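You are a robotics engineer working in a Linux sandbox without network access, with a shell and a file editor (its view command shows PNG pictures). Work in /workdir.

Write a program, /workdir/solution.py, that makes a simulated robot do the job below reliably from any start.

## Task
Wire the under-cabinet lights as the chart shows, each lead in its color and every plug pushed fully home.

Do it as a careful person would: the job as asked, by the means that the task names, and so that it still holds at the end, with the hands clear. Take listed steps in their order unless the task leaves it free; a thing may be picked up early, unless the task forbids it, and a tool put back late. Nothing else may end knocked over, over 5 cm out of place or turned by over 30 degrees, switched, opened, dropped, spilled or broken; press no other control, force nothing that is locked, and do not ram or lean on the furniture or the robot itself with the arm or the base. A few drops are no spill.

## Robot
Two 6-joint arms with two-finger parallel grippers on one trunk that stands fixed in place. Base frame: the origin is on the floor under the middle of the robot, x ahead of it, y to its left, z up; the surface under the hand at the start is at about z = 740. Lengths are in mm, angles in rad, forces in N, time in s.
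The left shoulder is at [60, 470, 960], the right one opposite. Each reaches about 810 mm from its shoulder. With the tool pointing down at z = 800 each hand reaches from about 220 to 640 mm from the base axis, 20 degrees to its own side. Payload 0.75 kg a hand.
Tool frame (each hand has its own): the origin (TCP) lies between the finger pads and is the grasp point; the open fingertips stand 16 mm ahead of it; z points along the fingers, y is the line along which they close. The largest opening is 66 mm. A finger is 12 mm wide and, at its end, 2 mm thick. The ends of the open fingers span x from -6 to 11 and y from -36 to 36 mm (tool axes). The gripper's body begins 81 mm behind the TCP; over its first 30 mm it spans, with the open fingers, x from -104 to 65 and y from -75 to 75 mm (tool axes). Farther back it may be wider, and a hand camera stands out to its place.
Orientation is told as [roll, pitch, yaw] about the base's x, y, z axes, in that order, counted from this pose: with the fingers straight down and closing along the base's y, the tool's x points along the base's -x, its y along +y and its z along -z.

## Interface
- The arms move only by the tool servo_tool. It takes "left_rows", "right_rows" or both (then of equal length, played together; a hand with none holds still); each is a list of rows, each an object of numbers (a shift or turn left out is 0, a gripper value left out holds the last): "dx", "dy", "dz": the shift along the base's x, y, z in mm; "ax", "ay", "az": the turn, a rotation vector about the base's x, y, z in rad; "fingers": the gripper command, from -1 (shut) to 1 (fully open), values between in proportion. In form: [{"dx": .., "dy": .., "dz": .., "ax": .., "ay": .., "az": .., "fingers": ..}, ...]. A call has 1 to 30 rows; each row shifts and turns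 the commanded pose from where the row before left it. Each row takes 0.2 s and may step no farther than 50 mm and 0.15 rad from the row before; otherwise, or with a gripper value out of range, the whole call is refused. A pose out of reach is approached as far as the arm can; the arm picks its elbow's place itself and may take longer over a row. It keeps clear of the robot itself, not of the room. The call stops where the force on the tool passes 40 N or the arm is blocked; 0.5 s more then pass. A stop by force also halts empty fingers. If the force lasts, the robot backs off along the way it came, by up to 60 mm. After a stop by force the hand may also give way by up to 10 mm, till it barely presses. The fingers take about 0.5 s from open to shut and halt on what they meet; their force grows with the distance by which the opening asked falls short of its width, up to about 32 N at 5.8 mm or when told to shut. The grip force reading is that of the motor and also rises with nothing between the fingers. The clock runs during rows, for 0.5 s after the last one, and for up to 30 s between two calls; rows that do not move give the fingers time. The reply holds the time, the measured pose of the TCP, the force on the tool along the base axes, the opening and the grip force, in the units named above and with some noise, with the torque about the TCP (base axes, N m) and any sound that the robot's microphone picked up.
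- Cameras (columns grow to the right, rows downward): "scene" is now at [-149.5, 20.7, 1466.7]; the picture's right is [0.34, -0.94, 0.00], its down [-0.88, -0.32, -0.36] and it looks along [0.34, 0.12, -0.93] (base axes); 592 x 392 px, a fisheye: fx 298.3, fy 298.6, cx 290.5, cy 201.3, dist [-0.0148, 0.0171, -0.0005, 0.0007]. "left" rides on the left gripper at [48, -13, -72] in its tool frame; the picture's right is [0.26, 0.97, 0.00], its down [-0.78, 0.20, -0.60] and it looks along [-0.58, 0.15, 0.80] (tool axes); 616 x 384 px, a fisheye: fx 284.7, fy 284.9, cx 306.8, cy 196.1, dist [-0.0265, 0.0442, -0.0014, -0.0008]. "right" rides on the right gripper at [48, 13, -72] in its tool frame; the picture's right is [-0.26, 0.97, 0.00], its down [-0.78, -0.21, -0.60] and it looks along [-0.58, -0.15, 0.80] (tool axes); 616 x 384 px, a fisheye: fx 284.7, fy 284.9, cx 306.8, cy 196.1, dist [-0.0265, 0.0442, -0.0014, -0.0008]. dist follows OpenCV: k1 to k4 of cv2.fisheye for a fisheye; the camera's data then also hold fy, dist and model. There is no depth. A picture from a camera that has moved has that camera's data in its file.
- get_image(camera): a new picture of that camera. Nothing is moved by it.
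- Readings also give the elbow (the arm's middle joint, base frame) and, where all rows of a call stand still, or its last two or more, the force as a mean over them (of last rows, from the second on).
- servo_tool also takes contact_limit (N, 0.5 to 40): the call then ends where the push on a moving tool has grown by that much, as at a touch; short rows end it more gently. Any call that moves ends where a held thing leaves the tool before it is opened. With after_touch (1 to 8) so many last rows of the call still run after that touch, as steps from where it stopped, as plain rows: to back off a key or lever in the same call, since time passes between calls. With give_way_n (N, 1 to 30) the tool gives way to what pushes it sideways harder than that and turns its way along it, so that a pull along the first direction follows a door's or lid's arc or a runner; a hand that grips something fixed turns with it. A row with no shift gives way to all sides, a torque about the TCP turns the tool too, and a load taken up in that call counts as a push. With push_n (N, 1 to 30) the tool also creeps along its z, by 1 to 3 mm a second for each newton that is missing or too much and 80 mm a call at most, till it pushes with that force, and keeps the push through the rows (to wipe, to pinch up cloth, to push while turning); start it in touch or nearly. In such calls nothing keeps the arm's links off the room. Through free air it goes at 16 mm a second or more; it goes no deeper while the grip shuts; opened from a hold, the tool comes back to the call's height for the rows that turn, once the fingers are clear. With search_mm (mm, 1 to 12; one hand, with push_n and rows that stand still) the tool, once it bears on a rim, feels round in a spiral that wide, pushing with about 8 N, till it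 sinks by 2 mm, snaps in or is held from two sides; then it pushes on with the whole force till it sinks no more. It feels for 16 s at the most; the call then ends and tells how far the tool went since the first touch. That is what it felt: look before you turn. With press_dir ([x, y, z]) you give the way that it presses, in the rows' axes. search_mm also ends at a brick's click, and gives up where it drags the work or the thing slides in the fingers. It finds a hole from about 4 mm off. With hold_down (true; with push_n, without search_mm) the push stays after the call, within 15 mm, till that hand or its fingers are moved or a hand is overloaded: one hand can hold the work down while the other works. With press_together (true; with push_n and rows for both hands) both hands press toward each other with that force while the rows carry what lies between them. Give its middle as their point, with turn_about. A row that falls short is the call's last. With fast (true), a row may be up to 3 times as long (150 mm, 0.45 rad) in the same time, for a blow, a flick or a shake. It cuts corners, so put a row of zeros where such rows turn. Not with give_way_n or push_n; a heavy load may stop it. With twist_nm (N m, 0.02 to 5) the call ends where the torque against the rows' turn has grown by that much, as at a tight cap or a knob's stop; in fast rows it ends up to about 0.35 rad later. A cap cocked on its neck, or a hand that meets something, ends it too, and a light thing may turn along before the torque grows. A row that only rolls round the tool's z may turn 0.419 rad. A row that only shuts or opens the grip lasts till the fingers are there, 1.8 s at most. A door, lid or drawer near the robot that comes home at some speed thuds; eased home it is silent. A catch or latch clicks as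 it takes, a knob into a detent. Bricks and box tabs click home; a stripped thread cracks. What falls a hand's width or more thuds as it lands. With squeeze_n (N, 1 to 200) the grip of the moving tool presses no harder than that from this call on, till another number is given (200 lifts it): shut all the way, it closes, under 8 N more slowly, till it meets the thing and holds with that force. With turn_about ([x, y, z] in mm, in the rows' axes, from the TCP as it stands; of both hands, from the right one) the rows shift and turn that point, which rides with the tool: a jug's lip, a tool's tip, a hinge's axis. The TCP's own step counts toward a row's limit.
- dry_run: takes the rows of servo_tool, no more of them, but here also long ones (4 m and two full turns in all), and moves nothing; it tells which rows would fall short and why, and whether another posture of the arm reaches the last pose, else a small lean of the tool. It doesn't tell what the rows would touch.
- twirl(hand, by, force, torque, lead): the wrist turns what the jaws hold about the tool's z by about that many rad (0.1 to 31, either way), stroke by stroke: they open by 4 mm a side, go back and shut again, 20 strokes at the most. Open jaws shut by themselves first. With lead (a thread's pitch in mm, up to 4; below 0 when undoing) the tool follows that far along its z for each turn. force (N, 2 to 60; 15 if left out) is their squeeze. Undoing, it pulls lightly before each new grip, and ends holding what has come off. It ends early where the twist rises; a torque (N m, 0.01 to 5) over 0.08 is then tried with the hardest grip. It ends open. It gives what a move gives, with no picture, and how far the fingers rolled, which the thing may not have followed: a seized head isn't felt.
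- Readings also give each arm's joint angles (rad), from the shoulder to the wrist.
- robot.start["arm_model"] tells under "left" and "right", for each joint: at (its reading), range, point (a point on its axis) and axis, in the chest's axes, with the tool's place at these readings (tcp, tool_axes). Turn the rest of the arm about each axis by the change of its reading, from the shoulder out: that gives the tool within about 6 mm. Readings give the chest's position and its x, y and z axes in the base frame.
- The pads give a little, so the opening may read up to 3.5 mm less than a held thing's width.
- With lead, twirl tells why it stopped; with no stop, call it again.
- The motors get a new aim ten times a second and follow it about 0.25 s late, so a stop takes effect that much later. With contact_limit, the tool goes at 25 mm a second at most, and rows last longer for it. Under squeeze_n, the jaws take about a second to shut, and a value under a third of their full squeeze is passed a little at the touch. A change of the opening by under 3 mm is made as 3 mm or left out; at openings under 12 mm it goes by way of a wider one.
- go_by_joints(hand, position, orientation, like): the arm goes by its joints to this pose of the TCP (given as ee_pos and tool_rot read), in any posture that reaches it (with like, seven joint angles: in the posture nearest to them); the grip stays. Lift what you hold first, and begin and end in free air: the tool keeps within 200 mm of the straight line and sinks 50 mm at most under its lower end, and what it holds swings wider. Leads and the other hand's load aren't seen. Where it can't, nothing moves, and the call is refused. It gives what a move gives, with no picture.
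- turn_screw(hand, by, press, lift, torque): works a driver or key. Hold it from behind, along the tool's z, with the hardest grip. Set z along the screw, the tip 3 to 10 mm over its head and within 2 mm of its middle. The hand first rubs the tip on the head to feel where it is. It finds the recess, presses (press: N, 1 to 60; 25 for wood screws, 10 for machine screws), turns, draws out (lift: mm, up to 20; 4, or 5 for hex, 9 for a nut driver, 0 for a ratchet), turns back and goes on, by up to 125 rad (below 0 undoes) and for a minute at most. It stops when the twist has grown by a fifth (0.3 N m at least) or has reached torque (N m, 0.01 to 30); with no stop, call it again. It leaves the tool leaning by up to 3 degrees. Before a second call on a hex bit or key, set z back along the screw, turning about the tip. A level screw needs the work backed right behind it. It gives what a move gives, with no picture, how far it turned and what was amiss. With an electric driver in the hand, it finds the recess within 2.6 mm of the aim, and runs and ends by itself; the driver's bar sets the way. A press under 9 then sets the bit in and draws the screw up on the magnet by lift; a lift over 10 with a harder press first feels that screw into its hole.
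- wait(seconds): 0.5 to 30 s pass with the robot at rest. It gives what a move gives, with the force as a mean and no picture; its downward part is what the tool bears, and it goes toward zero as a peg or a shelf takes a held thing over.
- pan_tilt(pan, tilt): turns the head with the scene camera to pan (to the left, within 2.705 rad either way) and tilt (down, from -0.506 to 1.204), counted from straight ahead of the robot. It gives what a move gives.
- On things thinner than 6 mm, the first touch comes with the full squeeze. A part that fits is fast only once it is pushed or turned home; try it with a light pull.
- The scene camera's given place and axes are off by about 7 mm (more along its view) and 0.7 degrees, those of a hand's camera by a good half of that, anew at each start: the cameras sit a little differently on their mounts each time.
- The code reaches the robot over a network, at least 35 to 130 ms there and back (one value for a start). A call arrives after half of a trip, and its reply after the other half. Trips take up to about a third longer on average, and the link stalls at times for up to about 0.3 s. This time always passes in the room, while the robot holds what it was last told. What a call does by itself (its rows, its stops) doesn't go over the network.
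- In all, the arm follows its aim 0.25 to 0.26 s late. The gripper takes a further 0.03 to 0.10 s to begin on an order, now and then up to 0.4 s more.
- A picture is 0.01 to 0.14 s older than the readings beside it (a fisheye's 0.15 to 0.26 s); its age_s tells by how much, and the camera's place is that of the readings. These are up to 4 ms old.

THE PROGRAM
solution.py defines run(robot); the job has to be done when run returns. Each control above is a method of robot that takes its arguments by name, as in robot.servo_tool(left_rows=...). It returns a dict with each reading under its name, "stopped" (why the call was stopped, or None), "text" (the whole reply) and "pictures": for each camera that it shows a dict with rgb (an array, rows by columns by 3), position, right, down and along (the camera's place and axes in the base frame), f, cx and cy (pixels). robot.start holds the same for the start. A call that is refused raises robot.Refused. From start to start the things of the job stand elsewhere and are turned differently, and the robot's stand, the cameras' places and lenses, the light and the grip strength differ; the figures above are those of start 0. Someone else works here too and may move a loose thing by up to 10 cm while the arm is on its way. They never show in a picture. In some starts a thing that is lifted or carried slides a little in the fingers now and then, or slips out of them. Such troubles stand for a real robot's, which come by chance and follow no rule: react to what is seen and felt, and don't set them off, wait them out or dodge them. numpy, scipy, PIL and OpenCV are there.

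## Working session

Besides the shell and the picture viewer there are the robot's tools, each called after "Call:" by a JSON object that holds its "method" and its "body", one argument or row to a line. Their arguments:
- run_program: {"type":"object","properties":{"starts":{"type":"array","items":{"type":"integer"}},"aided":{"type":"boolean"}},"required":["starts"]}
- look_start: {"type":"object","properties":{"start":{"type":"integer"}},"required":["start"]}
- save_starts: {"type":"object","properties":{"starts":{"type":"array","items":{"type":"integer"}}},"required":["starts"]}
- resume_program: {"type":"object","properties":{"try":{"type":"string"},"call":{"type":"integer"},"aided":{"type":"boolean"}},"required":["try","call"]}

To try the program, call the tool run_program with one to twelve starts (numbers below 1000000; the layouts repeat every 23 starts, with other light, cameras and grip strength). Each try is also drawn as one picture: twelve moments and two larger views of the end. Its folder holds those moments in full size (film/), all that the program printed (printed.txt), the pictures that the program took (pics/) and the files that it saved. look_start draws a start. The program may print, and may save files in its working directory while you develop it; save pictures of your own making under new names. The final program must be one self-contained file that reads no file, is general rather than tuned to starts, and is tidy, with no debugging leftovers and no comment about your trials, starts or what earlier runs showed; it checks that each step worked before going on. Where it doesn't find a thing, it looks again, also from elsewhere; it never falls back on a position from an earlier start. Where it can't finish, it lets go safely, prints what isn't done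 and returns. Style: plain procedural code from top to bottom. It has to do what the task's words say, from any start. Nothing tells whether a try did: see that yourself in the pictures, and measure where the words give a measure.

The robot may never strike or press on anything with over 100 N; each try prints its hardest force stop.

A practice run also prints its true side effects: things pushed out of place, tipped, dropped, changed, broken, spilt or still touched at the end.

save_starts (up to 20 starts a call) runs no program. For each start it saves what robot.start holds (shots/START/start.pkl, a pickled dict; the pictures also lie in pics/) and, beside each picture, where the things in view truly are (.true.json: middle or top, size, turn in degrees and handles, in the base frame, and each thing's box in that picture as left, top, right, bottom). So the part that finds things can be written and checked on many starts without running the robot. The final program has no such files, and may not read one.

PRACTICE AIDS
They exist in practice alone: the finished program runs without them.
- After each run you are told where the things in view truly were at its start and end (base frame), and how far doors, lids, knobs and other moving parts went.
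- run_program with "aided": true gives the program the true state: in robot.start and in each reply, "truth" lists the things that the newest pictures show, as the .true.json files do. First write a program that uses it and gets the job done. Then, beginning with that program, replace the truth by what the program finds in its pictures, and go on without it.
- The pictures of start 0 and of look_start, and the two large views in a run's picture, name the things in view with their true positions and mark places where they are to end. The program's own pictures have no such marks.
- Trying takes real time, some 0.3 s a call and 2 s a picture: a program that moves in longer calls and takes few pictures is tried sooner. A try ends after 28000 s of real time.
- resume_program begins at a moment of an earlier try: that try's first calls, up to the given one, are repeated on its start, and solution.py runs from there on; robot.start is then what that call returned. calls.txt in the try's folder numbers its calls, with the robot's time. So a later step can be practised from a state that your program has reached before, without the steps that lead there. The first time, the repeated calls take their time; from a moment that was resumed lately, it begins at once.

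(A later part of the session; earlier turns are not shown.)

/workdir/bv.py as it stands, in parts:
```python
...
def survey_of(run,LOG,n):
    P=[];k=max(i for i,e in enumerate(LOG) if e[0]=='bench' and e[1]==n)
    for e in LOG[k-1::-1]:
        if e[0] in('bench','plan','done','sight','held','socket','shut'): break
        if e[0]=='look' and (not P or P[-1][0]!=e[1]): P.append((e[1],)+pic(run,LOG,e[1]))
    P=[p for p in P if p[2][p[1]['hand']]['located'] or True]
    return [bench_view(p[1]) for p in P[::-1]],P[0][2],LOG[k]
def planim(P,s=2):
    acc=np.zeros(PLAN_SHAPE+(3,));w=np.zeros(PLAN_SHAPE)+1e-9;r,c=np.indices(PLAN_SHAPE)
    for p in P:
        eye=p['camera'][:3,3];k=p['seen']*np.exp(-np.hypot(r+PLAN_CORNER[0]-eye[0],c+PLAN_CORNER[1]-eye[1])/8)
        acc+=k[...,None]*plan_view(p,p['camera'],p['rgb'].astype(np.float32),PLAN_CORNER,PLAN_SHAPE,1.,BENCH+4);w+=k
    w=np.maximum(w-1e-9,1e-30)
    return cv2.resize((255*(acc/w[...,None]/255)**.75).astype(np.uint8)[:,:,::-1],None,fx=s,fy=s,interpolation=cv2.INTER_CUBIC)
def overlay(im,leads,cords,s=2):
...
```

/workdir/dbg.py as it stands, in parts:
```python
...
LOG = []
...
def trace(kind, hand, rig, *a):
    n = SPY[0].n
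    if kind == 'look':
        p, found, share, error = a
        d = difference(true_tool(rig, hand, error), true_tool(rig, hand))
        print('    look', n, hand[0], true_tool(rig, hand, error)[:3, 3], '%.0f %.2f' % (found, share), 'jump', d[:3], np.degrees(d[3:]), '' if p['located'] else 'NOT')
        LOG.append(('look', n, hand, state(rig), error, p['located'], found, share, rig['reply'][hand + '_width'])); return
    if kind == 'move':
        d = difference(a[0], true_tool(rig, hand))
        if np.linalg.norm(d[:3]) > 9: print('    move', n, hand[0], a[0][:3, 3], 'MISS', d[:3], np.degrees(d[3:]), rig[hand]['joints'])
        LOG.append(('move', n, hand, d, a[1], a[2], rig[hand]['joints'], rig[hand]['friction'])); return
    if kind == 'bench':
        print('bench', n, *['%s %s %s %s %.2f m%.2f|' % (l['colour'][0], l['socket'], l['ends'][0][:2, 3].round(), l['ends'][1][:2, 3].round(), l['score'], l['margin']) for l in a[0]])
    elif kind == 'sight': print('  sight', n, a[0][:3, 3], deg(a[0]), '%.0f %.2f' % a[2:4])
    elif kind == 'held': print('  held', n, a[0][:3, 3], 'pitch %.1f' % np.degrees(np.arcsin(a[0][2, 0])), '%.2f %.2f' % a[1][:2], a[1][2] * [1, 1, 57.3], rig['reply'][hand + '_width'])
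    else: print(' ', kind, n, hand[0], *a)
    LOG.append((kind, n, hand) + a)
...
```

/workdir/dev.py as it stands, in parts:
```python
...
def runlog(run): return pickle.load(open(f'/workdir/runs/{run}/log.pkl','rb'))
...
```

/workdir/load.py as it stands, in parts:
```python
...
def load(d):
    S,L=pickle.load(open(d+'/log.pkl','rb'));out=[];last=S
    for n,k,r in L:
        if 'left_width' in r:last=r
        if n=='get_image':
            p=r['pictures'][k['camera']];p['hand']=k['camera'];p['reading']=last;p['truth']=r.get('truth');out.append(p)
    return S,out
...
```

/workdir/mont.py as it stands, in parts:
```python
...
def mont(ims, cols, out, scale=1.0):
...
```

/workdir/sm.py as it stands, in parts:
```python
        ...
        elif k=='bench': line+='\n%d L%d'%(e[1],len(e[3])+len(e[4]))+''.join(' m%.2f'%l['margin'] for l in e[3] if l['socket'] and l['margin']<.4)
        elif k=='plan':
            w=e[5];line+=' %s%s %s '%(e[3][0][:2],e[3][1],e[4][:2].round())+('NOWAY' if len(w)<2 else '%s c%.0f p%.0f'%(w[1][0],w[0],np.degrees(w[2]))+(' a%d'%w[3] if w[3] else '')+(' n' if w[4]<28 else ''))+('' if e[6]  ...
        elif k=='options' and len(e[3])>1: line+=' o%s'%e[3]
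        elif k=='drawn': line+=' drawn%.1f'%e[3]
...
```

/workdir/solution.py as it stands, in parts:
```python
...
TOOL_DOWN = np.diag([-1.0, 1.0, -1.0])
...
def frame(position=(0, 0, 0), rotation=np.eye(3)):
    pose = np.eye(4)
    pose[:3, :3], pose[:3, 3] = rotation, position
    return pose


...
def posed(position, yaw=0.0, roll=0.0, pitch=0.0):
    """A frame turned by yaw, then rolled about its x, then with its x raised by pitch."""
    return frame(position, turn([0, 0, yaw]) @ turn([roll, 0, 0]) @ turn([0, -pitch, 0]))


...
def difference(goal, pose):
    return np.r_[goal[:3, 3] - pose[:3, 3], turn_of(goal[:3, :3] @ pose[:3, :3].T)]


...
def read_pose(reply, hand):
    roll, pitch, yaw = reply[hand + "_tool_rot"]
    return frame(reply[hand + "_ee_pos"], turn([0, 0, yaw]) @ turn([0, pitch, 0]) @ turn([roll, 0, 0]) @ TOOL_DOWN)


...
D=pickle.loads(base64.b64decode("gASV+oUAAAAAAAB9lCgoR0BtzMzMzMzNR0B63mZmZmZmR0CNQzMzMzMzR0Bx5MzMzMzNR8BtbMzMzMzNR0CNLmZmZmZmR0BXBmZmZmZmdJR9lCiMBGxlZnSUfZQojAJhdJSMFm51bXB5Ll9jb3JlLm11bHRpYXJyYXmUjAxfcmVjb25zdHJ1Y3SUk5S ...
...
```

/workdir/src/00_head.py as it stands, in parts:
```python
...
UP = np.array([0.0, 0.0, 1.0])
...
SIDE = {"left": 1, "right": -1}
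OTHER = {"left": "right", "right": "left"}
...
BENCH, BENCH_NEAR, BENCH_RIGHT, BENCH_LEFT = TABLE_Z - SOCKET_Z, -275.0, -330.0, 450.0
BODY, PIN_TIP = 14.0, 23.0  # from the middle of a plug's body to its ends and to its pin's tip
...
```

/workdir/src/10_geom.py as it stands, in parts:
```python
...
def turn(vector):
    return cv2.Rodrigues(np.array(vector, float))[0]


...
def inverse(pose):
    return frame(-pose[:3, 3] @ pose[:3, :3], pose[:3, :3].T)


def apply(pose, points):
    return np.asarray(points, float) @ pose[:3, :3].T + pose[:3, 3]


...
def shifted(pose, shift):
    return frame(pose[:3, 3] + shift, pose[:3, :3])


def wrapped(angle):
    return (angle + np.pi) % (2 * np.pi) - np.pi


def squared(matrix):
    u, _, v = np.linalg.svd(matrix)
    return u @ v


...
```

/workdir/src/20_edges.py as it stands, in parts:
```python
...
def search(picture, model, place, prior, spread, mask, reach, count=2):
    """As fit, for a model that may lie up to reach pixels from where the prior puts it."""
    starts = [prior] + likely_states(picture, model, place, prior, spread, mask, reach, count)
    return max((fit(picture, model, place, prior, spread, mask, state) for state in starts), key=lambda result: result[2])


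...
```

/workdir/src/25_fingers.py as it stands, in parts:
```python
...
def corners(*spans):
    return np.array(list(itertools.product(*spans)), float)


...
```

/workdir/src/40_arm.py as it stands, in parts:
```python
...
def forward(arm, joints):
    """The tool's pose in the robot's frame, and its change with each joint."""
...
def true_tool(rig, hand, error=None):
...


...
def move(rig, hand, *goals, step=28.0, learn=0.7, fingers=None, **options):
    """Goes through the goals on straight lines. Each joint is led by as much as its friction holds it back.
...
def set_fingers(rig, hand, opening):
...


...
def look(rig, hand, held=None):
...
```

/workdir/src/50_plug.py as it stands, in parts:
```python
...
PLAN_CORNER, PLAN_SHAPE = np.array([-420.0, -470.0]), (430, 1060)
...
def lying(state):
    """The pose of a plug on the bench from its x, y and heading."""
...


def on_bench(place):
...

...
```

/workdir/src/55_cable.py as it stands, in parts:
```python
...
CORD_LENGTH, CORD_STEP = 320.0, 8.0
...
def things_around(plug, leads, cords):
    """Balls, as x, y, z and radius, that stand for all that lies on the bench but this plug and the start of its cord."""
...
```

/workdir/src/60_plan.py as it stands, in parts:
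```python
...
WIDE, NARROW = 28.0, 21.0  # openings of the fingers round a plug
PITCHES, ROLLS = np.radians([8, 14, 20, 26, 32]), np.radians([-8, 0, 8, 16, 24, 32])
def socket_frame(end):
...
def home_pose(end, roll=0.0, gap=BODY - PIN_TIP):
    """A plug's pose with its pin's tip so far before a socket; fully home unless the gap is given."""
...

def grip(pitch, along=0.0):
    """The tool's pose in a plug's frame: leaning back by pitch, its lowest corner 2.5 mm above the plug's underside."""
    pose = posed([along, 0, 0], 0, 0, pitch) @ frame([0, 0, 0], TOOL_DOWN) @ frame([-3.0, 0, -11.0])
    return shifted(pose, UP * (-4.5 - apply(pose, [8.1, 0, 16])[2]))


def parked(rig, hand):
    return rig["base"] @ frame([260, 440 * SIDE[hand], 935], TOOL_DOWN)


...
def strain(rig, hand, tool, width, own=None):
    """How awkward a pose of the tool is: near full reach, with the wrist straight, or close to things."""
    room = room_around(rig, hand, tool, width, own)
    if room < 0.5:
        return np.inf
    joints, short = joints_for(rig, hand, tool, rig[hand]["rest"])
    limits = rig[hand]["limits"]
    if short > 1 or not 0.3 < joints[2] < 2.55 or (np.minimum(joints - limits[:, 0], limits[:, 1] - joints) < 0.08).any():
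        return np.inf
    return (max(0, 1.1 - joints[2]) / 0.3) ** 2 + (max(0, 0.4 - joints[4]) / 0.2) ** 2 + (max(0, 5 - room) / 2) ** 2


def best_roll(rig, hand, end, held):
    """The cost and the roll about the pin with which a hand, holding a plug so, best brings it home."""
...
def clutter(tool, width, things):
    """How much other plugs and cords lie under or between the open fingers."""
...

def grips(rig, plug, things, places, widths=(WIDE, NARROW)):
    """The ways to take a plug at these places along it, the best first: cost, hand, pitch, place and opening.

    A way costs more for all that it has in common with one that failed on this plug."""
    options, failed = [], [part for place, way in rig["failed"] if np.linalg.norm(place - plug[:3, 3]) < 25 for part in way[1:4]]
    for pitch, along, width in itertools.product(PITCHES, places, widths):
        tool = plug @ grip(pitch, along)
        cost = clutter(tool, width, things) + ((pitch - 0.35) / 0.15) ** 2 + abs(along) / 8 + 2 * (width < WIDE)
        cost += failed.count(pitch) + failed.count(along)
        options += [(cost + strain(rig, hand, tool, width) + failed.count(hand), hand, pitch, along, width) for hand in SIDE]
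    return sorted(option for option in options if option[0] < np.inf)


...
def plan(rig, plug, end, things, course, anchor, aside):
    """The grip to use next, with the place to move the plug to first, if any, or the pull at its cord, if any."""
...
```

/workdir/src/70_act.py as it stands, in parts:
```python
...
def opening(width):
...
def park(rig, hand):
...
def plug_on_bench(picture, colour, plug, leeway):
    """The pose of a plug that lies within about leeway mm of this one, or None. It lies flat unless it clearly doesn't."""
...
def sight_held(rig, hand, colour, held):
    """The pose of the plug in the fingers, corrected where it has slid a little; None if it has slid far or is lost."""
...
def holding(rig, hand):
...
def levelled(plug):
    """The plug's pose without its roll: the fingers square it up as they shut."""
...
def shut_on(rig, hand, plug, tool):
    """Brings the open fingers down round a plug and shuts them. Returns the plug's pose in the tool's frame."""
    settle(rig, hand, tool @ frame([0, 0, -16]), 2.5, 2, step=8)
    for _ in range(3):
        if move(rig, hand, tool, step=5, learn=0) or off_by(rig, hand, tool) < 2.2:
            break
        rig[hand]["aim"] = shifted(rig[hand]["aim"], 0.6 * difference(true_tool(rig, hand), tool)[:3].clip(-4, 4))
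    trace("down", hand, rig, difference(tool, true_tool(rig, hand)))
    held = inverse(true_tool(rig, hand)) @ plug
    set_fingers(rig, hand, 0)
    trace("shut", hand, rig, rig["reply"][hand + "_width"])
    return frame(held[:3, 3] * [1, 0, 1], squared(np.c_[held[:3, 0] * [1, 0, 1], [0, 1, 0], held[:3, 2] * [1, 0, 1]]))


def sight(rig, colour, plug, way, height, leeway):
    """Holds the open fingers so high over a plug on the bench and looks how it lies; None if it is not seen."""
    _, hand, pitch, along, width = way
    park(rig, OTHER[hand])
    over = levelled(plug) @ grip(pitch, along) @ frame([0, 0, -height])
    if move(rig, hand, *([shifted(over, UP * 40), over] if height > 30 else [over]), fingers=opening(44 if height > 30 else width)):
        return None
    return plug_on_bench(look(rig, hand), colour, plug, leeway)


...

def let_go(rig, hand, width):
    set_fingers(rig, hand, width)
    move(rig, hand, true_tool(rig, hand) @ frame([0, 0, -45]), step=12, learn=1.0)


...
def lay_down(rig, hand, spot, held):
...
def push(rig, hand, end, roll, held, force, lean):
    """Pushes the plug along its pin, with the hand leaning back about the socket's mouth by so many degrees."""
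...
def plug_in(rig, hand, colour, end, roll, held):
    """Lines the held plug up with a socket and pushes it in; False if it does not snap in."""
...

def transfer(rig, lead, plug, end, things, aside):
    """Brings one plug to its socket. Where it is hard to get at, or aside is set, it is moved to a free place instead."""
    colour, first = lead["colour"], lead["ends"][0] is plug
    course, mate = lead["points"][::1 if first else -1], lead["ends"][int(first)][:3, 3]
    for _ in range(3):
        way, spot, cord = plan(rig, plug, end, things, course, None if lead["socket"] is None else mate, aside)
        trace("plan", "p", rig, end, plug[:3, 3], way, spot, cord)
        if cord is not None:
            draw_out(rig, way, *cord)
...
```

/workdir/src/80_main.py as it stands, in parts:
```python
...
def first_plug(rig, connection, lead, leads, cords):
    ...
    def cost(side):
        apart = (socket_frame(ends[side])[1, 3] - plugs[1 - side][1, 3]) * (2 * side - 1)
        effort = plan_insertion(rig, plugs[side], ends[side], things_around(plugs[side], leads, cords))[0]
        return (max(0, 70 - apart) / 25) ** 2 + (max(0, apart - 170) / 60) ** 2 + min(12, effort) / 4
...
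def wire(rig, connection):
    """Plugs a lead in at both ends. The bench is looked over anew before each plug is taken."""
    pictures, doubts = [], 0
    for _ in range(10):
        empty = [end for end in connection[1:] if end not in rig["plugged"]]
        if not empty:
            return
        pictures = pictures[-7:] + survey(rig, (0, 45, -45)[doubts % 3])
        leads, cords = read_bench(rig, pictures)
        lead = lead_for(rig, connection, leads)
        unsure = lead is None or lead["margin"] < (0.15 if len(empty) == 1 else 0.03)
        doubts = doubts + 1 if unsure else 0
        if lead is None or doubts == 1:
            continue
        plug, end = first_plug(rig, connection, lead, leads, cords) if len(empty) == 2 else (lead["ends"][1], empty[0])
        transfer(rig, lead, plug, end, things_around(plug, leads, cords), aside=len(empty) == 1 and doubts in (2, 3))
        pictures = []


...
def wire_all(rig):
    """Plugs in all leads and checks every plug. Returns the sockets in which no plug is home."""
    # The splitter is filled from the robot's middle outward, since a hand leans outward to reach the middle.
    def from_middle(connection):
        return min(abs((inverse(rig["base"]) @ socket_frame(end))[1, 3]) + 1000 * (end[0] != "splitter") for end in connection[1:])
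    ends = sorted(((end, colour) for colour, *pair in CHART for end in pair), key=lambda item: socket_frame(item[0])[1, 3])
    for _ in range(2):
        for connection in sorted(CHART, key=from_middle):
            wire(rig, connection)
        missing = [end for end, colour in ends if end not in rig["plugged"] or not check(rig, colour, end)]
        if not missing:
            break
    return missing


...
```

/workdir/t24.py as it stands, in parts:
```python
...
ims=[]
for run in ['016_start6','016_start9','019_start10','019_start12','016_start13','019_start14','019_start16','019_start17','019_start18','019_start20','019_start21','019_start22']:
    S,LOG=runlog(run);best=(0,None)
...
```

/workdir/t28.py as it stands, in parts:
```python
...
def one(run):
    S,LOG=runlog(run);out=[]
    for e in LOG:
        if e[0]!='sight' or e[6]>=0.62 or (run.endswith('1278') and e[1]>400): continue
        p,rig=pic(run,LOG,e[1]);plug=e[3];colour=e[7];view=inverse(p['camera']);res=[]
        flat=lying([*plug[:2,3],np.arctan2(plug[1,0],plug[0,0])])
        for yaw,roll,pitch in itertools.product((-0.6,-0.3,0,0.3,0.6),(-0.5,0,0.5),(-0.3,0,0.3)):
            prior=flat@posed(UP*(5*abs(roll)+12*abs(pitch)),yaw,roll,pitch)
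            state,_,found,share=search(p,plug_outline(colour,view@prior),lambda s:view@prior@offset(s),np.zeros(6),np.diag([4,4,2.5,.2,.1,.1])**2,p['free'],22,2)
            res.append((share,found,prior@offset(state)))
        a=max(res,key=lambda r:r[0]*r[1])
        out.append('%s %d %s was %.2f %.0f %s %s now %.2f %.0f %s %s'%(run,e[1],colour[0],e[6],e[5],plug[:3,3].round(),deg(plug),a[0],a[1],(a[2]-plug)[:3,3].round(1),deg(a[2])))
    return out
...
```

```bash
cd /workdir && python3 - <<'EOF'
import pickle
S,L=pickle.load(open('runs/023_start1060/log.pkl','rb'))
for x in L:
    if x[0]=='call' and x[1] in (53,56,57,58,59,104,196): print(x[1],x[4]['text'][:420].replace('\n',' | '),x[4].get('left_ee_pos'),x[4].get('left_tool_rot'),x[4].get('left_contact_force'),x[4].get('right_ee_pos'),x[4].get('right_tool_rot'))
EOF
python3 bv.py 022_start1278 57 118 023_start1060 49 232 322 418 >/dev/null
```

```text
53 taken None None None None None
56 clock: 229.0 | left_ee_pos: [253.0, -33.7, 784.9] | left_tool_rot: [0.056, -0.359, -0.389] | left_contact_force: [-2.2, 11.6, 3.1] | left_torque: [-0.12, 0.1, -0.01] | left_width: 27.8 | left_finger_force: 0.0 | left_joint angles: [1.321, 0.768, 0.0, 1.377, -0.424, 0.869, 1.197] | left_elbow: [122.1, 227.2, 1134.0] | left hand out of reach, approached as far as the arm can: row 2 (row 2: the arm would meet the robot's body; short by 5 [253.0, -33.7, 784.9] [0.056, -0.359, -0.389] [-2.2, 11.6, 3.1] [261.7, -438.7, 934.8] [-0.042, -0.038, 0.077]
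57 clock: 230.8 | left_ee_pos: [254.0, -34.7, 783.9] | left_tool_rot: [0.056, -0.356, -0.385] | left_contact_force: [-3.9, 12.5, 4.4] | left_torque: [0.29, -0.02, 0.03] | left_width: 27.8 | left_finger_force: 0.1 | left_joint angles: [1.319, 0.775, 0.0, 1.368, -0.421, 0.873, 1.196] | left_elbow: [122.9, 226.0, 1133.0] | right_ee_pos: [261.7, -438.7, 934.8] | right_tool_rot: [-0.042, -0.038, 0.077] | right_contact_force: [4.5, 1.7, -0.2] | righ [254.0, -34.7, 783.9] [0.056, -0.356, -0.385] [-3.9, 12.5, 4.4] [261.7, -438.7, 934.8] [-0.042, -0.038, 0.077]
58 clock: 232.6 | left_ee_pos: [255.7, -37.0, 782.6] | left_tool_rot: [0.063, -0.356, -0.388] | left_contact_force: [-4.3, 12.6, 4.8] | left_torque: [0.24, 0.26, 0.12] | left_width: 27.8 | left_finger_force: 0.1 | left_joint angles: [1.319, 0.787, 0.0, 1.346, -0.419, 0.887, 1.189] | left_elbow: [123.0, 223.8, 1130.1] | right_ee_pos: [261.6, -438.8, 934.7] | right_tool_rot: [-0.042, -0.038, 0.077] | right_contact_force: [4.7, 1.2, -0.8] | right [255.7, -37.0, 782.6] [0.063, -0.356, -0.388] [-4.3, 12.6, 4.8] [261.6, -438.8, 934.7] [-0.042, -0.038, 0.077]
59 clock: 233.7 | left_ee_pos: [256.3, -39.1, 782.9] | left_tool_rot: [0.052, -0.363, -0.384] | left_contact_force: [-0.5, 4.4, 4.5] | left_mean force: [-1.61, 6.95, 4.44] | left_torque: [0.25, 0.13, 0.15] | left_width: 0.0 | left_finger_force: 23.5 | left_joint angles: [1.318, 0.789, 0.0, 1.346, -0.424, 0.876, 1.196] | left_elbow: [124.1, 223.1, 1128.8] | right_ee_pos: [261.6, -438.8, 934.7] | right_tool_rot: [-0.042, -0.038, 0.077] | right_c [256.3, -39.1, 782.9] [0.052, -0.363, -0.384] [-0.5, 4.4, 4.5] [261.6, -438.8, 934.7] [-0.042, -0.038, 0.077]
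104 clock: 290.1 | left_ee_pos: [250.1, 447.2, 936.8] | left_tool_rot: [0.019, 0.007, -0.035] | left_contact_force: [3.1, -0.9, -0.9] | left_mean force: [3.98, -0.82, -1.27] | left_torque: [-0.01, 0.07, 0.07] | left_width: 66.0 | left_finger_force: 0.1 | left_joint angles: [0.138, -0.469, 0.0, 2.445, -0.019, 1.176, 0.11] | left_elbow: [-22.0, 481.0, 1254.9] | right_ee_pos: [253.2, -30.9, 775.2] | right_tool_rot: [0.032, -0.29, -0.241] | right_c [250.1, 447.2, 936.8] [0.019, 0.007, -0.035] [3.1, -0.9, -0.9] [253.2, -30.9, 775.2] [0.032, -0.29, -0.241]
196 clock: 409.3 | left_ee_pos: [251.6, 446.7, 936.4] | left_tool_rot: [0.023, 0.012, -0.03] | left_contact_force: [3.3, -1.7, -0.7] | left_mean force: [3.26, -1.03, -0.87] | left_torque: [-0.05, 0.05, 0.03] | left_width: 66.0 | left_finger_force: 0.1 | left_joint angles: [0.141, -0.457, 0.0, 2.438, -0.023, 1.178, 0.119] | left_elbow: [-18.0, 481.0, 1255.0] | right_ee_pos: [242.2, -29.6, 799.5] | right_tool_rot: [0.011, -0.512, -0.162] | right_ [251.6, 446.7, 936.4] [0.023, 0.012, -0.03] [3.3, -1.7, -0.7] [242.2, -29.6, 799.5] [0.011, -0.512, -0.162]
```

View /workdir/v/a.png

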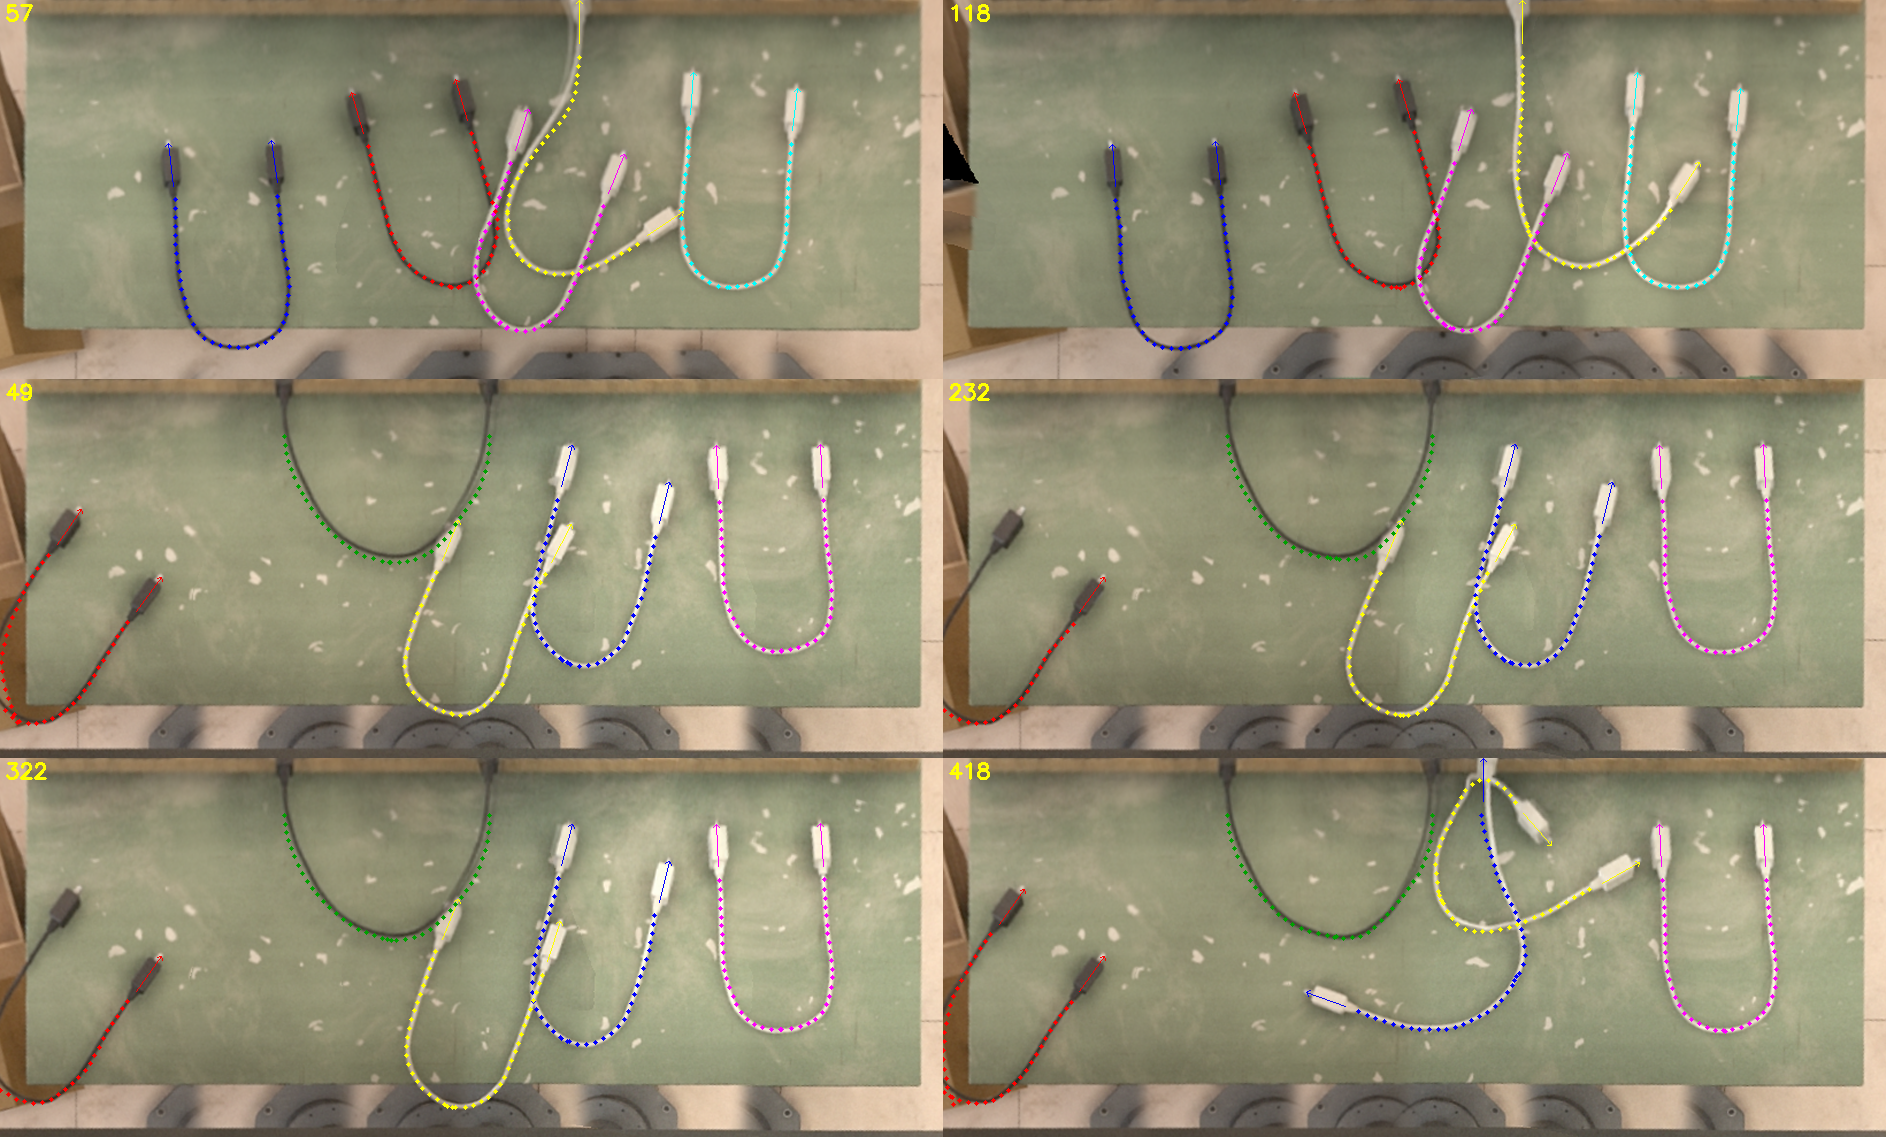

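```bash
cd /workdir && cat > exp_body.py <<'EOF'
def run(robot):
    import pickle
    out=[];start=read_pose(robot.start,"left")
    for y,yaw,pitch,z in itertools.product((-50,50,150,300,450),(-90,-45,0,45,90),(8,20,32),(753,800)):
        goal=posed([400,y,z],np.radians(yaw),0,np.radians(pitch))@frame([0,0,0],TOOL_DOWN)
        rows=[dict(zip(("dx","dy","dz","ax","ay","az"),map(float,difference(goal,start))))]+[{"dx":-7.0}]*29
        r=robot.dry_run(left_rows=rows);out.append((y,yaw,pitch,z,r['text']))
    pickle.dump(out,open('body.pkl','wb'));print(out[37],'\n'*3000)
EOF
cat src/*.py exp_body.py > solution.py
```

```text
(no output)
```

Call:
{"method": "resume_program", "body": {
  "try": "020_start1278",
  "call": 84
}}

```text
start 1278: the program ran to its end; ended at 101 s after 150 calls; force stops 0; side effects: none; picture: runs/025_start1278/film.png
truly, at the start (base frame, mm): black lead middle [300.0, 298.0, 743.0]; black plug middle [402.0, 353.0, 747.0], turned -84.0 degrees; black plug middle [404.0, 262.0, 747.0], turned -84.0 degrees; black lead middle [354.0, 119.0, 743.0]; black plug middle [447.0, 191.0, 747.0], turned -74.0 degrees; black plug middle [458.0, 100.0, 747.0], turned -74.0 degrees; white lead middle [316.0, 36.0, 745.0]; white plug middle [431.0, 48.0, 747.0], turned -107.0 degrees; white plug middle [395.0, -36.0, 747.0], turned -104.0 degrees; white lead middle [295.0, -39.0, 743.0]; white plug middle [396.0, 10.0, 747.0], turned -89.0 degrees; white plug middle [397.0, -83.0, 747.0], turned -90.0 degrees; white lead middle [354.0, -135.0, 743.0]; white plug middle [464.0, -100.0, 747.0], turned -95.0 degrees; white plug middle [450.0, -189.0, 747.0], turned -95.0 degrees
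truly, at the end (base frame, mm): black lead middle [300.0, 298.0, 743.0]; black plug middle [402.0, 353.0, 747.0], turned -84.0 degrees; black plug middle [404.0, 262.0, 747.0], turned -84.0 degrees; black lead middle [354.0, 119.0, 743.0]; black plug middle [447.0, 191.0, 747.0], turned -74.0 degrees; white lead middle [317.0, 39.0, 745.0]; white plug middle [431.0, 48.0, 747.0], turned -107.0 degrees; white plug middle [395.0, -35.0, 747.0], turned -109.0 degrees; white lead middle [376.0, -17.0, 750.0]; white plug middle [526.0, -2.0, 772.0], turned -90.0 degrees; white plug middle [397.0, -83.0, 747.0], turned -90.0 degrees; white lead middle [354.0, -135.0, 743.0]; white plug middle [464.0, -100.0, 747.0], turned -95.0 degrees; white plug middle [450.0, -189.0, 747.0], turned -95.0 degrees
```

```bash
cd /workdir && python3 - <<'EOF'
import pickle,re
O=pickle.load(open('runs/025_start1278/body.pkl','rb'));print(O[37][4][:700]);D={}
for y,yaw,p,z,t in O:
    m=re.search(r"rows? (\d+)",t);D[y,yaw,p,z]=('%d%s'%(400-7*(int(m.group(1))-1),'b' if 'body' in t else 'j' if 'joint' in t else '?') if m else '-')
for z in (753,800):
  print('z',z,'columns yaw -90..90 x pitch 8,20,32')
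  for y in (-50,50,150,300,450): print(y,' | '.join(' '.join(D[y,yaw,p,z] for p in (8,20,32)) for yaw in (-90,-45,0,45,90)))
S,L=pickle.load(open('runs/020_start1278/log.pkl','rb'));print(S['arm_model']['left']['range'])
EOF
```

```text
left hand would fall short: row 26, 27, 28, 29, 30 (row 26: the arm would meet the robot's body; short by 8.0 mm and 0.0 rad; no clear posture reaches the last pose from here)
z 753 columns yaw -90..90 x pitch 8,20,32
-50 246b 246b 246b | 239b 253b 267b | 400j 260b 267b | 400j 400j 400j | 400j 400j 400j
50 246b 246b 246b | 239b 253b 267b | 246b 260b 267b | 239b 253b 267b | 246b 400j 400j
150 246b 246b 246b | 239b 253b 400? | 246b 260b 267b | 239b 253b 267b | 246b 246b 246b
300 246b 246b 246b | 239b 253b 274j | 246b 260b 267b | 239b 253b 267b | 246b 246b 246b
450 246b 246b 246b | 239b 253b 274j | 246b 393? 400? | 239b 253b 267b | 246b 246b 246b
z 800 columns yaw -90..90 x pitch 8,20,32
-50 225b 225b 232b | 225b 239b 246b | 197b 211b 260b | 400j 400j 400j | 400j 400j 400j
50 225b 225b 232b | 225b 239b 246b | 197b 211b 260b | 225b 239b 246b | 225b 225b 400j
150 225b 225b 232b | 225b 239b 246b | 197b 211b 260b | 225b 239b 246b | 225b 225b 232b
300 225b 225b 232b | 225b 239b 246b | 197b 211b 260b | 225b 239b 246b | 225b 225b 232b
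450 232b 239b 239b | 225b 239b 260b | 232b 253b 400? | 232b 239b 260b | 232b 232b 232b
[[-3.05433, 3.05433], [-1.81514, 1.22173], [0.0, 0.0], [0.03491, 3.10669], [-3.05433, 3.05433], [-1.8326, 2.19911], [-3.05433, 3.05433]]
```

```bash
cd /workdir && cat > ed.py <<'EOF'
def sub(f,a,b):
    s=open(f).read();assert s.count(a)==1,(f,a,s.count(a));open(f,'w').write(s.replace(a,b))
def between(f,a,b,new):
    s=open(f).read();i=s.index(a);j=s.index(b,i) if b else len(s);open(f,'w').write(s[:i]+new+s[j:])
EOF
python3 - <<'EOF'
from ed import *
f='src/60_plan.py'
between(f,'def grip(','def parked','''def grip(pitch, along=0.0, yaw=0.0):
    """The tool's pose in a plug's frame: leaning back by pitch, its lowest corner 2.5 mm above the plug's underside."""
    pose = posed([along, 0, 0], yaw, 0, pitch) @ frame([0, 0, 0], TOOL_DOWN) @ frame([-3.0, 0, -11.0])
    return shifted(pose, UP * (-4.5 - apply(pose, [8.1, 0, 16])[2]))


''')
sub(f,'''    limits = rig[hand]["limits"]
    if short > 1 or not 0.3 < joints[2] < 2.55 or (np.minimum(joints - limits[:, 0], limits[:, 1] - joints) < 0.08).any():
        return np.inf
''','''    limits, pose = rig[hand]["limits"], forward(rig[hand], joints)[0]
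    at_limit = not 0.3 < joints[2] < 2.55 or (np.minimum(joints - limits[:, 0], limits[:, 1] - joints) < 0.08).any()
    at_trunk = pose[0, 3] - 60 * pose[0, 2] < 258
    if short > 1 or at_limit or at_trunk:
        return np.inf
''')
between(f,'def grips(',None,'''def grips(rig, plug, things, places, widths=(WIDE, NARROW), yaws=(0,)):
    """The ways to take a plug at these places along it, the best first: cost, hand, opening, and the grip's figures.

    A way costs more for all that it has in common with one that failed on this plug."""
    options, failed = [], [part for place, way in rig["failed"] if np.linalg.norm(place - plug[:3, 3]) < 25 for part in enumerate(way)]
    for width, pitch, along, yaw in itertools.product(widths, PITCHES, places, yaws):
        tool = plug @ grip(pitch, along, yaw)
        cost = clutter(tool, width, things) + ((pitch - 0.35) / 0.15) ** 2 + abs(along) / 8 + 2 * (width < WIDE) + yaw
        cost += failed.count((3, pitch)) + failed.count((4, along))
        options += [(cost + strain(rig, hand, tool, width) + failed.count((1, hand)), hand, width, pitch, along, yaw) for hand in SIDE]
    return sorted(option for option in options if option[0] < np.inf)


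def plan_insertion(rig, plug, end, things, places=(0, -5, 3), widths=(WIDE, NARROW)):
    """The step that takes a plug straight to a socket; its cost includes the push."""
    best = {"cost": np.inf}
    for way in grips(rig, plug, things, places, widths):
        if way[0] < best["cost"]:
            step = {"cost": way[0] + best_roll(rig, way[1], end, inverse(grip(*way[3:])))[0], "way": way}
            best = cheapest([best, step])
    return best


def cheapest(steps):
    return min(steps, key=lambda step: step["cost"], default={"cost": np.inf})


def plan_relay(rig, plug, end, things, anchor):
    """The step that lays a plug down in a free spot, from which it can go to its socket.

    A plug that lies the wrong way round may be gripped from its front and given a quarter turn."""
    yaws, headings = ((0, np.pi), (0, np.pi / 2, -np.pi / 2)) if plug[0, 0] < 0.2 else ((0,), (0,))
    spots = []
    for x, y, heading in corners(np.arange(-230, -70, 20), np.arange(BENCH_RIGHT + 50, BENCH_LEFT - 50, 20), headings):
        spot, far = lying([x, y, heading]), np.hypot(x - plug[0, 3], y - plug[1, 3])
        if far > 35 and (anchor is None or 90 < np.linalg.norm(spot[:3, 3] - anchor) < 0.8 * CORD_LENGTH):
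            line = apply(spot, corners((15, 0, -15, -40, -65, -90, -115), [0], [0]))
            room = np.linalg.norm(things[:, :2] - line[:, None, :2], axis=2) - things[:, 3]
            crowded = (max(0, 28 - room[:3].min()) / 5) ** 2 + (max(0, 22 - room[3:, things[:, 3] > 2].min(initial=22)) / 6) ** 2
            spots.append({"cost": crowded + far / 50 + abs(y - socket_frame(end)[1, 3]) / 150 + (x < -170), "spot": spot})
    ways = grips(rig, plug, things, (0, 9, -10, -20, -30, -40), yaws=yaws)
    ways = [way for hand in SIDE for yaw in yaws for way in [way for way in ways if way[1] == hand and way[5] == yaw][:2]]
    best = {"cost": np.inf}
    for step in sorted(spots, key=lambda step: step["cost"])[:60 * len(headings)]:
        step = cheapest(dict(step, way=way, cost=step["cost"] + way[0] + strain(rig, way[1], step["spot"] @ grip(*way[3:]), way[2])) for way in ways)
        if step["cost"] < best["cost"]:
            step["cost"] += min(15, plan_insertion(rig, step["spot"], end, things, [0], [WIDE])["cost"])
            best = cheapest([best, step])
    return best


def plan_drawing(rig, plug, end, things, course, anchor):
    """The step that draws a plug out from among other things by its cord, whose course is given from the plug on."""
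    steps = []
    for index in range(3, 15):
        ahead, chord = course[index - 1] - course[index + 1], plug[:3, 3] - course[index]
        cord = shifted(lying([*course[index, :2], wrapped(2 * np.arctan2(ahead[1], ahead[0])) / 2]), -2 * UP)
        for way in grips(rig, cord, things, [0])[:1] if on_bench(course[index] - [15, 0, 0]) else []:
            for swerve, length in corners((-0.6, -0.3, 0, 0.3, 0.6), (30, 50, 70)):
                toward = np.arctan2(chord[1], chord[0]) + swerve
                pull = -length * np.array([np.cos(toward), np.sin(toward), 0])
                there, spot = shifted(cord, pull), lying([*(plug[:3, 3] + pull)[:2], toward - swerve / 2])
                slack = np.inf if anchor is None else CORD_LENGTH - index * CORD_STEP - np.linalg.norm(there[:3, 3] - anchor)
                if slack > 10 and on_bench(there[:3, 3] - [15, 0, 0]):
                    swept = np.mean([clutter(shifted(cord, share * pull) @ grip(*way[3:]), 4, things) for share in (0.25, 0.5, 0.75, 1)])
                    crowded = np.mean([clutter(spot @ grip(0.35, along), WIDE + 10, things) for along in (-10, 0, 10)])
                    cost = way[0] + strain(rig, way[1], there @ grip(*way[3:]), way[2]) + swept / 4 + crowded / 6
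                    steps.append({"cost": cost + index / 7 + length / 50 + 2 * abs(swerve), "way": way, "cord": cord, "pull": pull, "spot": spot})
    return cheapest(dict(step, cost=step["cost"] + min(15, plan_insertion(rig, step["spot"], end, things, [0], [WIDE])["cost"]))
                    for step in sorted(steps, key=lambda step: step["cost"])[:20])


def next_step(rig, lead, plug, end, leads, cords, aside):
    """What to do next for a plug: put it in, lay it elsewhere, draw it out, or move a loose lead that lies against it.

    With aside set, the plug is laid elsewhere if that can be done, to show which cord it is on."""
    def step(plan, extra, lead, plug):
        return dict(plan, cost=plan["cost"] + extra, colour=lead["colour"], plug=plug, things=things_around(plug, leads, cords))
    things, anchor = things_around(plug, leads, cords), None if lead["socket"] is None else lead["ends"][0][:3, 3]
    steps = [step(plan_insertion(rig, plug, end, things), 20 * aside, lead, plug)]
    if steps[0]["cost"] > 9:
        course = lead["points"] if lead["ends"][0] is plug else lead["points"][::-1]
        steps.append(step(plan_relay(rig, plug, end, things, anchor), 3, lead, plug))
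        steps.append(step(plan_drawing(rig, plug, end, things, course, anchor), 9, lead, plug))
        for other in leads:
            gaps = np.linalg.norm(other["points"][:, :2] - plug[:2, 3], axis=1)
            if other is not lead and other["socket"] is None and gaps.min() < 25 and not aside:
                nearer, span = min((0, gaps.argmin()), (1, gaps[::-1].argmin()), key=lambda pair: pair[1])
                neighbour = other["ends"][nearer]
                steps.append(step(plan_relay(rig, neighbour, end, things_around(neighbour, leads, cords), None), 6 + span / 2, other, neighbour))
    trace("options", "p", rig, [round(min(999, step["cost"])) for step in steps])
    return cheapest(steps)
''')
f='src/70_act.py'
sub(f,'''    return frame(held[:3, 3] * [1, 0, 1], squared(np.c_[held[:3, 0] * [1, 0, 1], [0, 1, 0], held[:3, 2] * [1, 0, 1]]))''',
'''    return frame(held[:3, 3] * [1, 0, 1], squared(held[:3, :3] * [[1, 0, 1], [0, 1, 0], [1, 0, 1]]))''')
between(f,'def sight(','def let_go','''def sight(rig, step, plug, height, leeway):
    """Holds the open fingers so high over a plug on the bench and looks how it lies; None if it is not seen."""
    _, hand, width, *figures = step["way"]
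    park(rig, OTHER[hand])
    over = levelled(plug) @ grip(*figures) @ frame([0, 0, -height])
    if move(rig, hand, *([shifted(over, UP * 40), over] if height > 30 else [over]), fingers=opening(44 if height > 30 else width)):
        return None
    return plug_on_bench(look(rig, hand), step["colour"], plug, leeway)


def take(rig, step, plug):
    """Grips a plug that lies under the hand and lifts it. Returns its pose in the tool's frame, or None if that fails."""
    _, hand, width, pitch, along, yaw = step["way"]
    seen = sight(rig, step, plug, 21, 2)
    plug = plug if seen is None else seen
    held = shut_on(rig, hand, levelled(plug), levelled(plug) @ grip(pitch, along, yaw))
    if along > -BODY:
        # A grip that is wider than the others has caught a cord too.
        if not holding(rig, hand) or rig["reply"][hand + "_width"] > np.median(rig["grips"] or [14]) + 0.35:
            let_go(rig, hand, width)
            return None
        rig["grips"].append(rig["reply"][hand + "_width"])
    # A cord that lies over the plug's nose is shed by drawing the plug back from under it.
    tool, (x, y, _) = true_tool(rig, hand), apply(inverse(plug), step["things"][:, :3]).T
    back = np.max(np.where((x > along) & (x < PIN_TIP + 2) & (np.abs(y) < 10), PIN_TIP + 12 - x, 0)) * -plug[:3, 0]
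    trace("back", hand, rig, np.linalg.norm(back))
    move(rig, hand, shifted(tool, back + UP * 3), shifted(tool, back + UP * 35), step=10)
    return held


def draw_out(rig, step):
    """Pinches a cord where it lies and pulls it over the bench."""
    (_, hand, width, *figures), cord = step["way"], step["cord"]
    park(rig, OTHER[hand])
    rig["failed"].append((cord[:3, 3], step["way"]))
    over = cord @ grip(*figures) @ frame([0, 0, -35])
    if move(rig, hand, shifted(over, UP * 55), over, fingers=opening(width)):
        return
    look(rig, hand)
    for sink in (0, 1.5, 3):
        shut_on(rig, hand, cord, shifted(cord, -UP * sink) @ grip(*figures))
        if rig["reply"][hand + "_width"] > 1:
            tool = shifted(true_tool(rig, hand), UP * (4 + sink))
            move(rig, hand, tool, shifted(tool, step["pull"]), step=8)
            trace("drawn", hand, rig, rig["reply"][hand + "_width"], difference(true_tool(rig, hand), tool)[:3])
            break
        set_fingers(rig, hand, width)
    let_go(rig, hand, width)


''')
between(f,'def transfer(',None,'''def transfer(rig, lead, plug, end, leads, cords, aside):
    """Brings one plug to its socket or, where it is hard to get at, makes one move toward that."""
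    for _ in range(3):
        step = next_step(rig, lead, plug, end, leads, cords, aside)
        trace("plan", "p", rig, end, plug[:3, 3].copy(), step, step["plug"] is plug)
        if step["cost"] == np.inf:
            return
        if "pull" in step:
            draw_out(rig, step)
            return
        seen = sight(rig, step, step["plug"], 52, 4)
        if seen is None or np.abs(difference(levelled(seen), levelled(step["plug"])) * [1, 1, 1, 40, 40, 40]).max() < 8:
            break
        step["plug"][:], seen = seen, None
    hand, colour, place = step["way"][1], step["colour"], step["plug"][:3, 3]
    held = None if seen is None else take(rig, step, seen)
    if held is None:
        rig["failed"].append((place, step["way"]))
        return
    if "spot" in step:
        lay_down(rig, hand, step["spot"], held)
        return
    seen = sight_held(rig, hand, colour, held)
    cost, roll = (np.inf, 0) if seen is None else best_roll(rig, hand, end, seen)
    if cost < np.inf and plug_in(rig, hand, colour, end, roll, seen):
        let_go(rig, hand, NARROW)
        rig["plugged"][end] = home_pose(end, roll)
        rig["mates"][end] = (lead["ends"][int(lead["ends"][0] is plug)][:3, 3], min(0.25, lead["margin"]))
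        trace("done", hand, rig, end, True)
        return
    trace("done", hand, rig, end, False)
    rig["failed"].append((place, step["way"]))
    if holding(rig, hand):
        move(rig, hand, shifted(true_tool(rig, hand), [-12, 0, 0]), learn=0)
        lay_down(rig, hand, lying([min(place[0], -70), place[1], np.arctan2(plug[1, 0], plug[0, 0])]), held)
    else:
        let_go(rig, hand, WIDE)
''')
f='src/80_main.py'
sub(f,'transfer(rig, lead, plug, end, things_around(plug, leads, cords), aside','transfer(rig, lead, plug, end, leads, cords, aside')
sub(f,'things_around(plugs[side], leads, cords))[0]','things_around(plugs[side], leads, cords))["cost"]')
sub(f,'for _ in range(10):','for _ in range(16):')
sub('dbg.py',"    elif kind == 'sight':","""    elif kind == 'plan':
        a = (a[0], a[1], {k: v for k, v in a[2].items() if k != 'things'}, a[3]); print('  plan', n, a[0], a[1], a[2].get('way'), [k for k in a[2] if k in ('spot', 'pull')], a[3])
    elif kind == 'sight':""")
between('sm.py',"        elif k=='plan':","        elif k=='options'","""        elif k=='plan' and isinstance(e[5],dict):
            s=e[5];w=s.get('way');line+=' %s%s %s '%(e[3][0][:2],e[3][1],e[4][:2].round())+('NOWAY' if w is None else '%s c%.0f p%.0f'%(w[1][0],s['cost'],np.degrees(w[3]))+(' a%d'%w[4] if w[4] else '')+(' n' if w[2]<28 else '')+(' flip' if w[5] else ''))+(' DRAW%s%s'%(s['cord'][:2,3].round(),s['pull'][:2].round()) if 'pull' in s else (' RELAY' if e[6] else ' CLEAR')+'%s'%s['spot'][:2,3] if 'spot' in s else '')
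""")
EOF
./build.sh
cat > t30.py <<'EOF'
"""replan crowded states"""
from bv import *
import dev
from multiprocessing import Pool
def one(a):
    run,n=a[:2];S,LOG=runlog(run);P,rig,e=survey_of(run,LOG,n);rig['failed']=[];leads,cords=e[3],e[4]
    end,at=a[2:] if len(a)>2 else [x for x in LOG if x[0]=='plan' and x[1]==n][0][3:5]
    lead,plug=min([(l,q) for l in leads for q in l['ends']],key=lambda o:np.linalg.norm(o[1][:2,3]-at[:2]))
    T=[];dev.trace=lambda *a:T.append(a[3])
    t=time.time();st=next_step(rig,lead,plug,end,leads,cords,False);way=st.get('way',[])
    s=1.15;im=planim(P,s);px=lambda q:tuple(np.int32((np.array(q[:2])-PLAN_CORNER)[::-1]*s))
    cv2.circle(im,px(plug[:3,3]),5,(255,0,0),1)
    if 'pull' in st: cv2.arrowedLine(im,px(st['cord'][:3,3]),px(st['cord'][:3,3]+st['pull']),(0,0,255),2)
    elif 'spot' in st:
        cv2.arrowedLine(im,px(apply(st['plug'],[way[4],0,0])),px(apply(st['spot'],[way[4],0,0])),(0,255,255),2);cv2.arrowedLine(im,px(apply(st['spot'],[-30,0,0])),px(apply(st['spot'],[23,0,0])),(255,0,255),1)
    im=overlay(im,[],[],s);u=int(im.shape[1]-((plug[1,3]+470)*s-120*s));u=min(max(u,230),im.shape[1]-230);im=im[:,u-230:u+230].copy()
    cv2.putText(im,'%s %d %s'%(run[4:],n,T),(5,370),0,.5,(0,255,255),1)
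    return im,(run,n,T,way,round(time.time()-t,1))
cases=[('019_start15',338),('019_start19',308),('020_start1060',144),('023_start1060',49),('020_start1060',402),('020_start1108',428),('020_start1278',85),('020_start1278',182),('019_start19',127),('020_start1084',368),('023_start1060',418,('splitter','2'),np.array([-49,-44])),('019_start22',212)]
with Pool(6) as P: R=P.map(one,cases)
for r in R: print(r[1][:3],[x if isinstance(x,str) else round(float(x),2) for x in r[1][3]],r[1][4])
mont([r[0] for r in R],4,'v/a.png',.8)
EOF
OMP_NUM_THREADS=1 python3 t30.py
```

```text
1425 solution.py
('019_start15', 338, [[20, 25, 12]]) [0.0, 'left', 28.0, 0.35, 0.0, 0.0] 8.5
('019_start19', 308, [[17, 22, 13]]) [0.0, 'right', 28.0, 0.35, 0.0, 0.0] 5.5
('020_start1060', 144, [[36, 40, 14]]) [0.0, 'left', 28.0, 0.35, 0.0, 0.0] 8.2
('023_start1060', 49, [[19, 22, 51, 10]]) [0.0, 'right', 28.0, 0.35, 0.0, 0.0] 12.0
('020_start1060', 402, [[36, 40, 15]]) [0.88, 'right', 28.0, 0.24, 0.0, 0.0] 9.5
('020_start1108', 428, [[31, 36, 14]]) [0.49, 'right', 28.0, 0.35, 0.0, 0.0] 8.0
('020_start1278', 85, [[25, 28, 12, 9]]) [0.0, 'right', 28.0, 0.35, 0.0, 0.0] 10.1
('020_start1278', 182, [[35, 39, 14, 999]]) [0.85, 'right', 28.0, 0.24, 0.0, 0.0] 8.7
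('019_start19', 127, [[36, 19, 12, 50]]) [0.02, 'left', 28.0, 0.35, 0.0, 0.0] 9.4
('020_start1084', 368, [[36, 14, 11]]) [0.0, 'left', 28.0, 0.35, 0.0, 0.0] 8.0
('023_start1060', 418, [[999, 9, 54]]) [3.14, 'right', 28.0, 0.35, 0.0, 3.14] 7.5
('019_start22', 212, [[31, 16, 25]]) [11.12, 'left', 21.0, 0.35, -40.0, 0.0] 6.5
```

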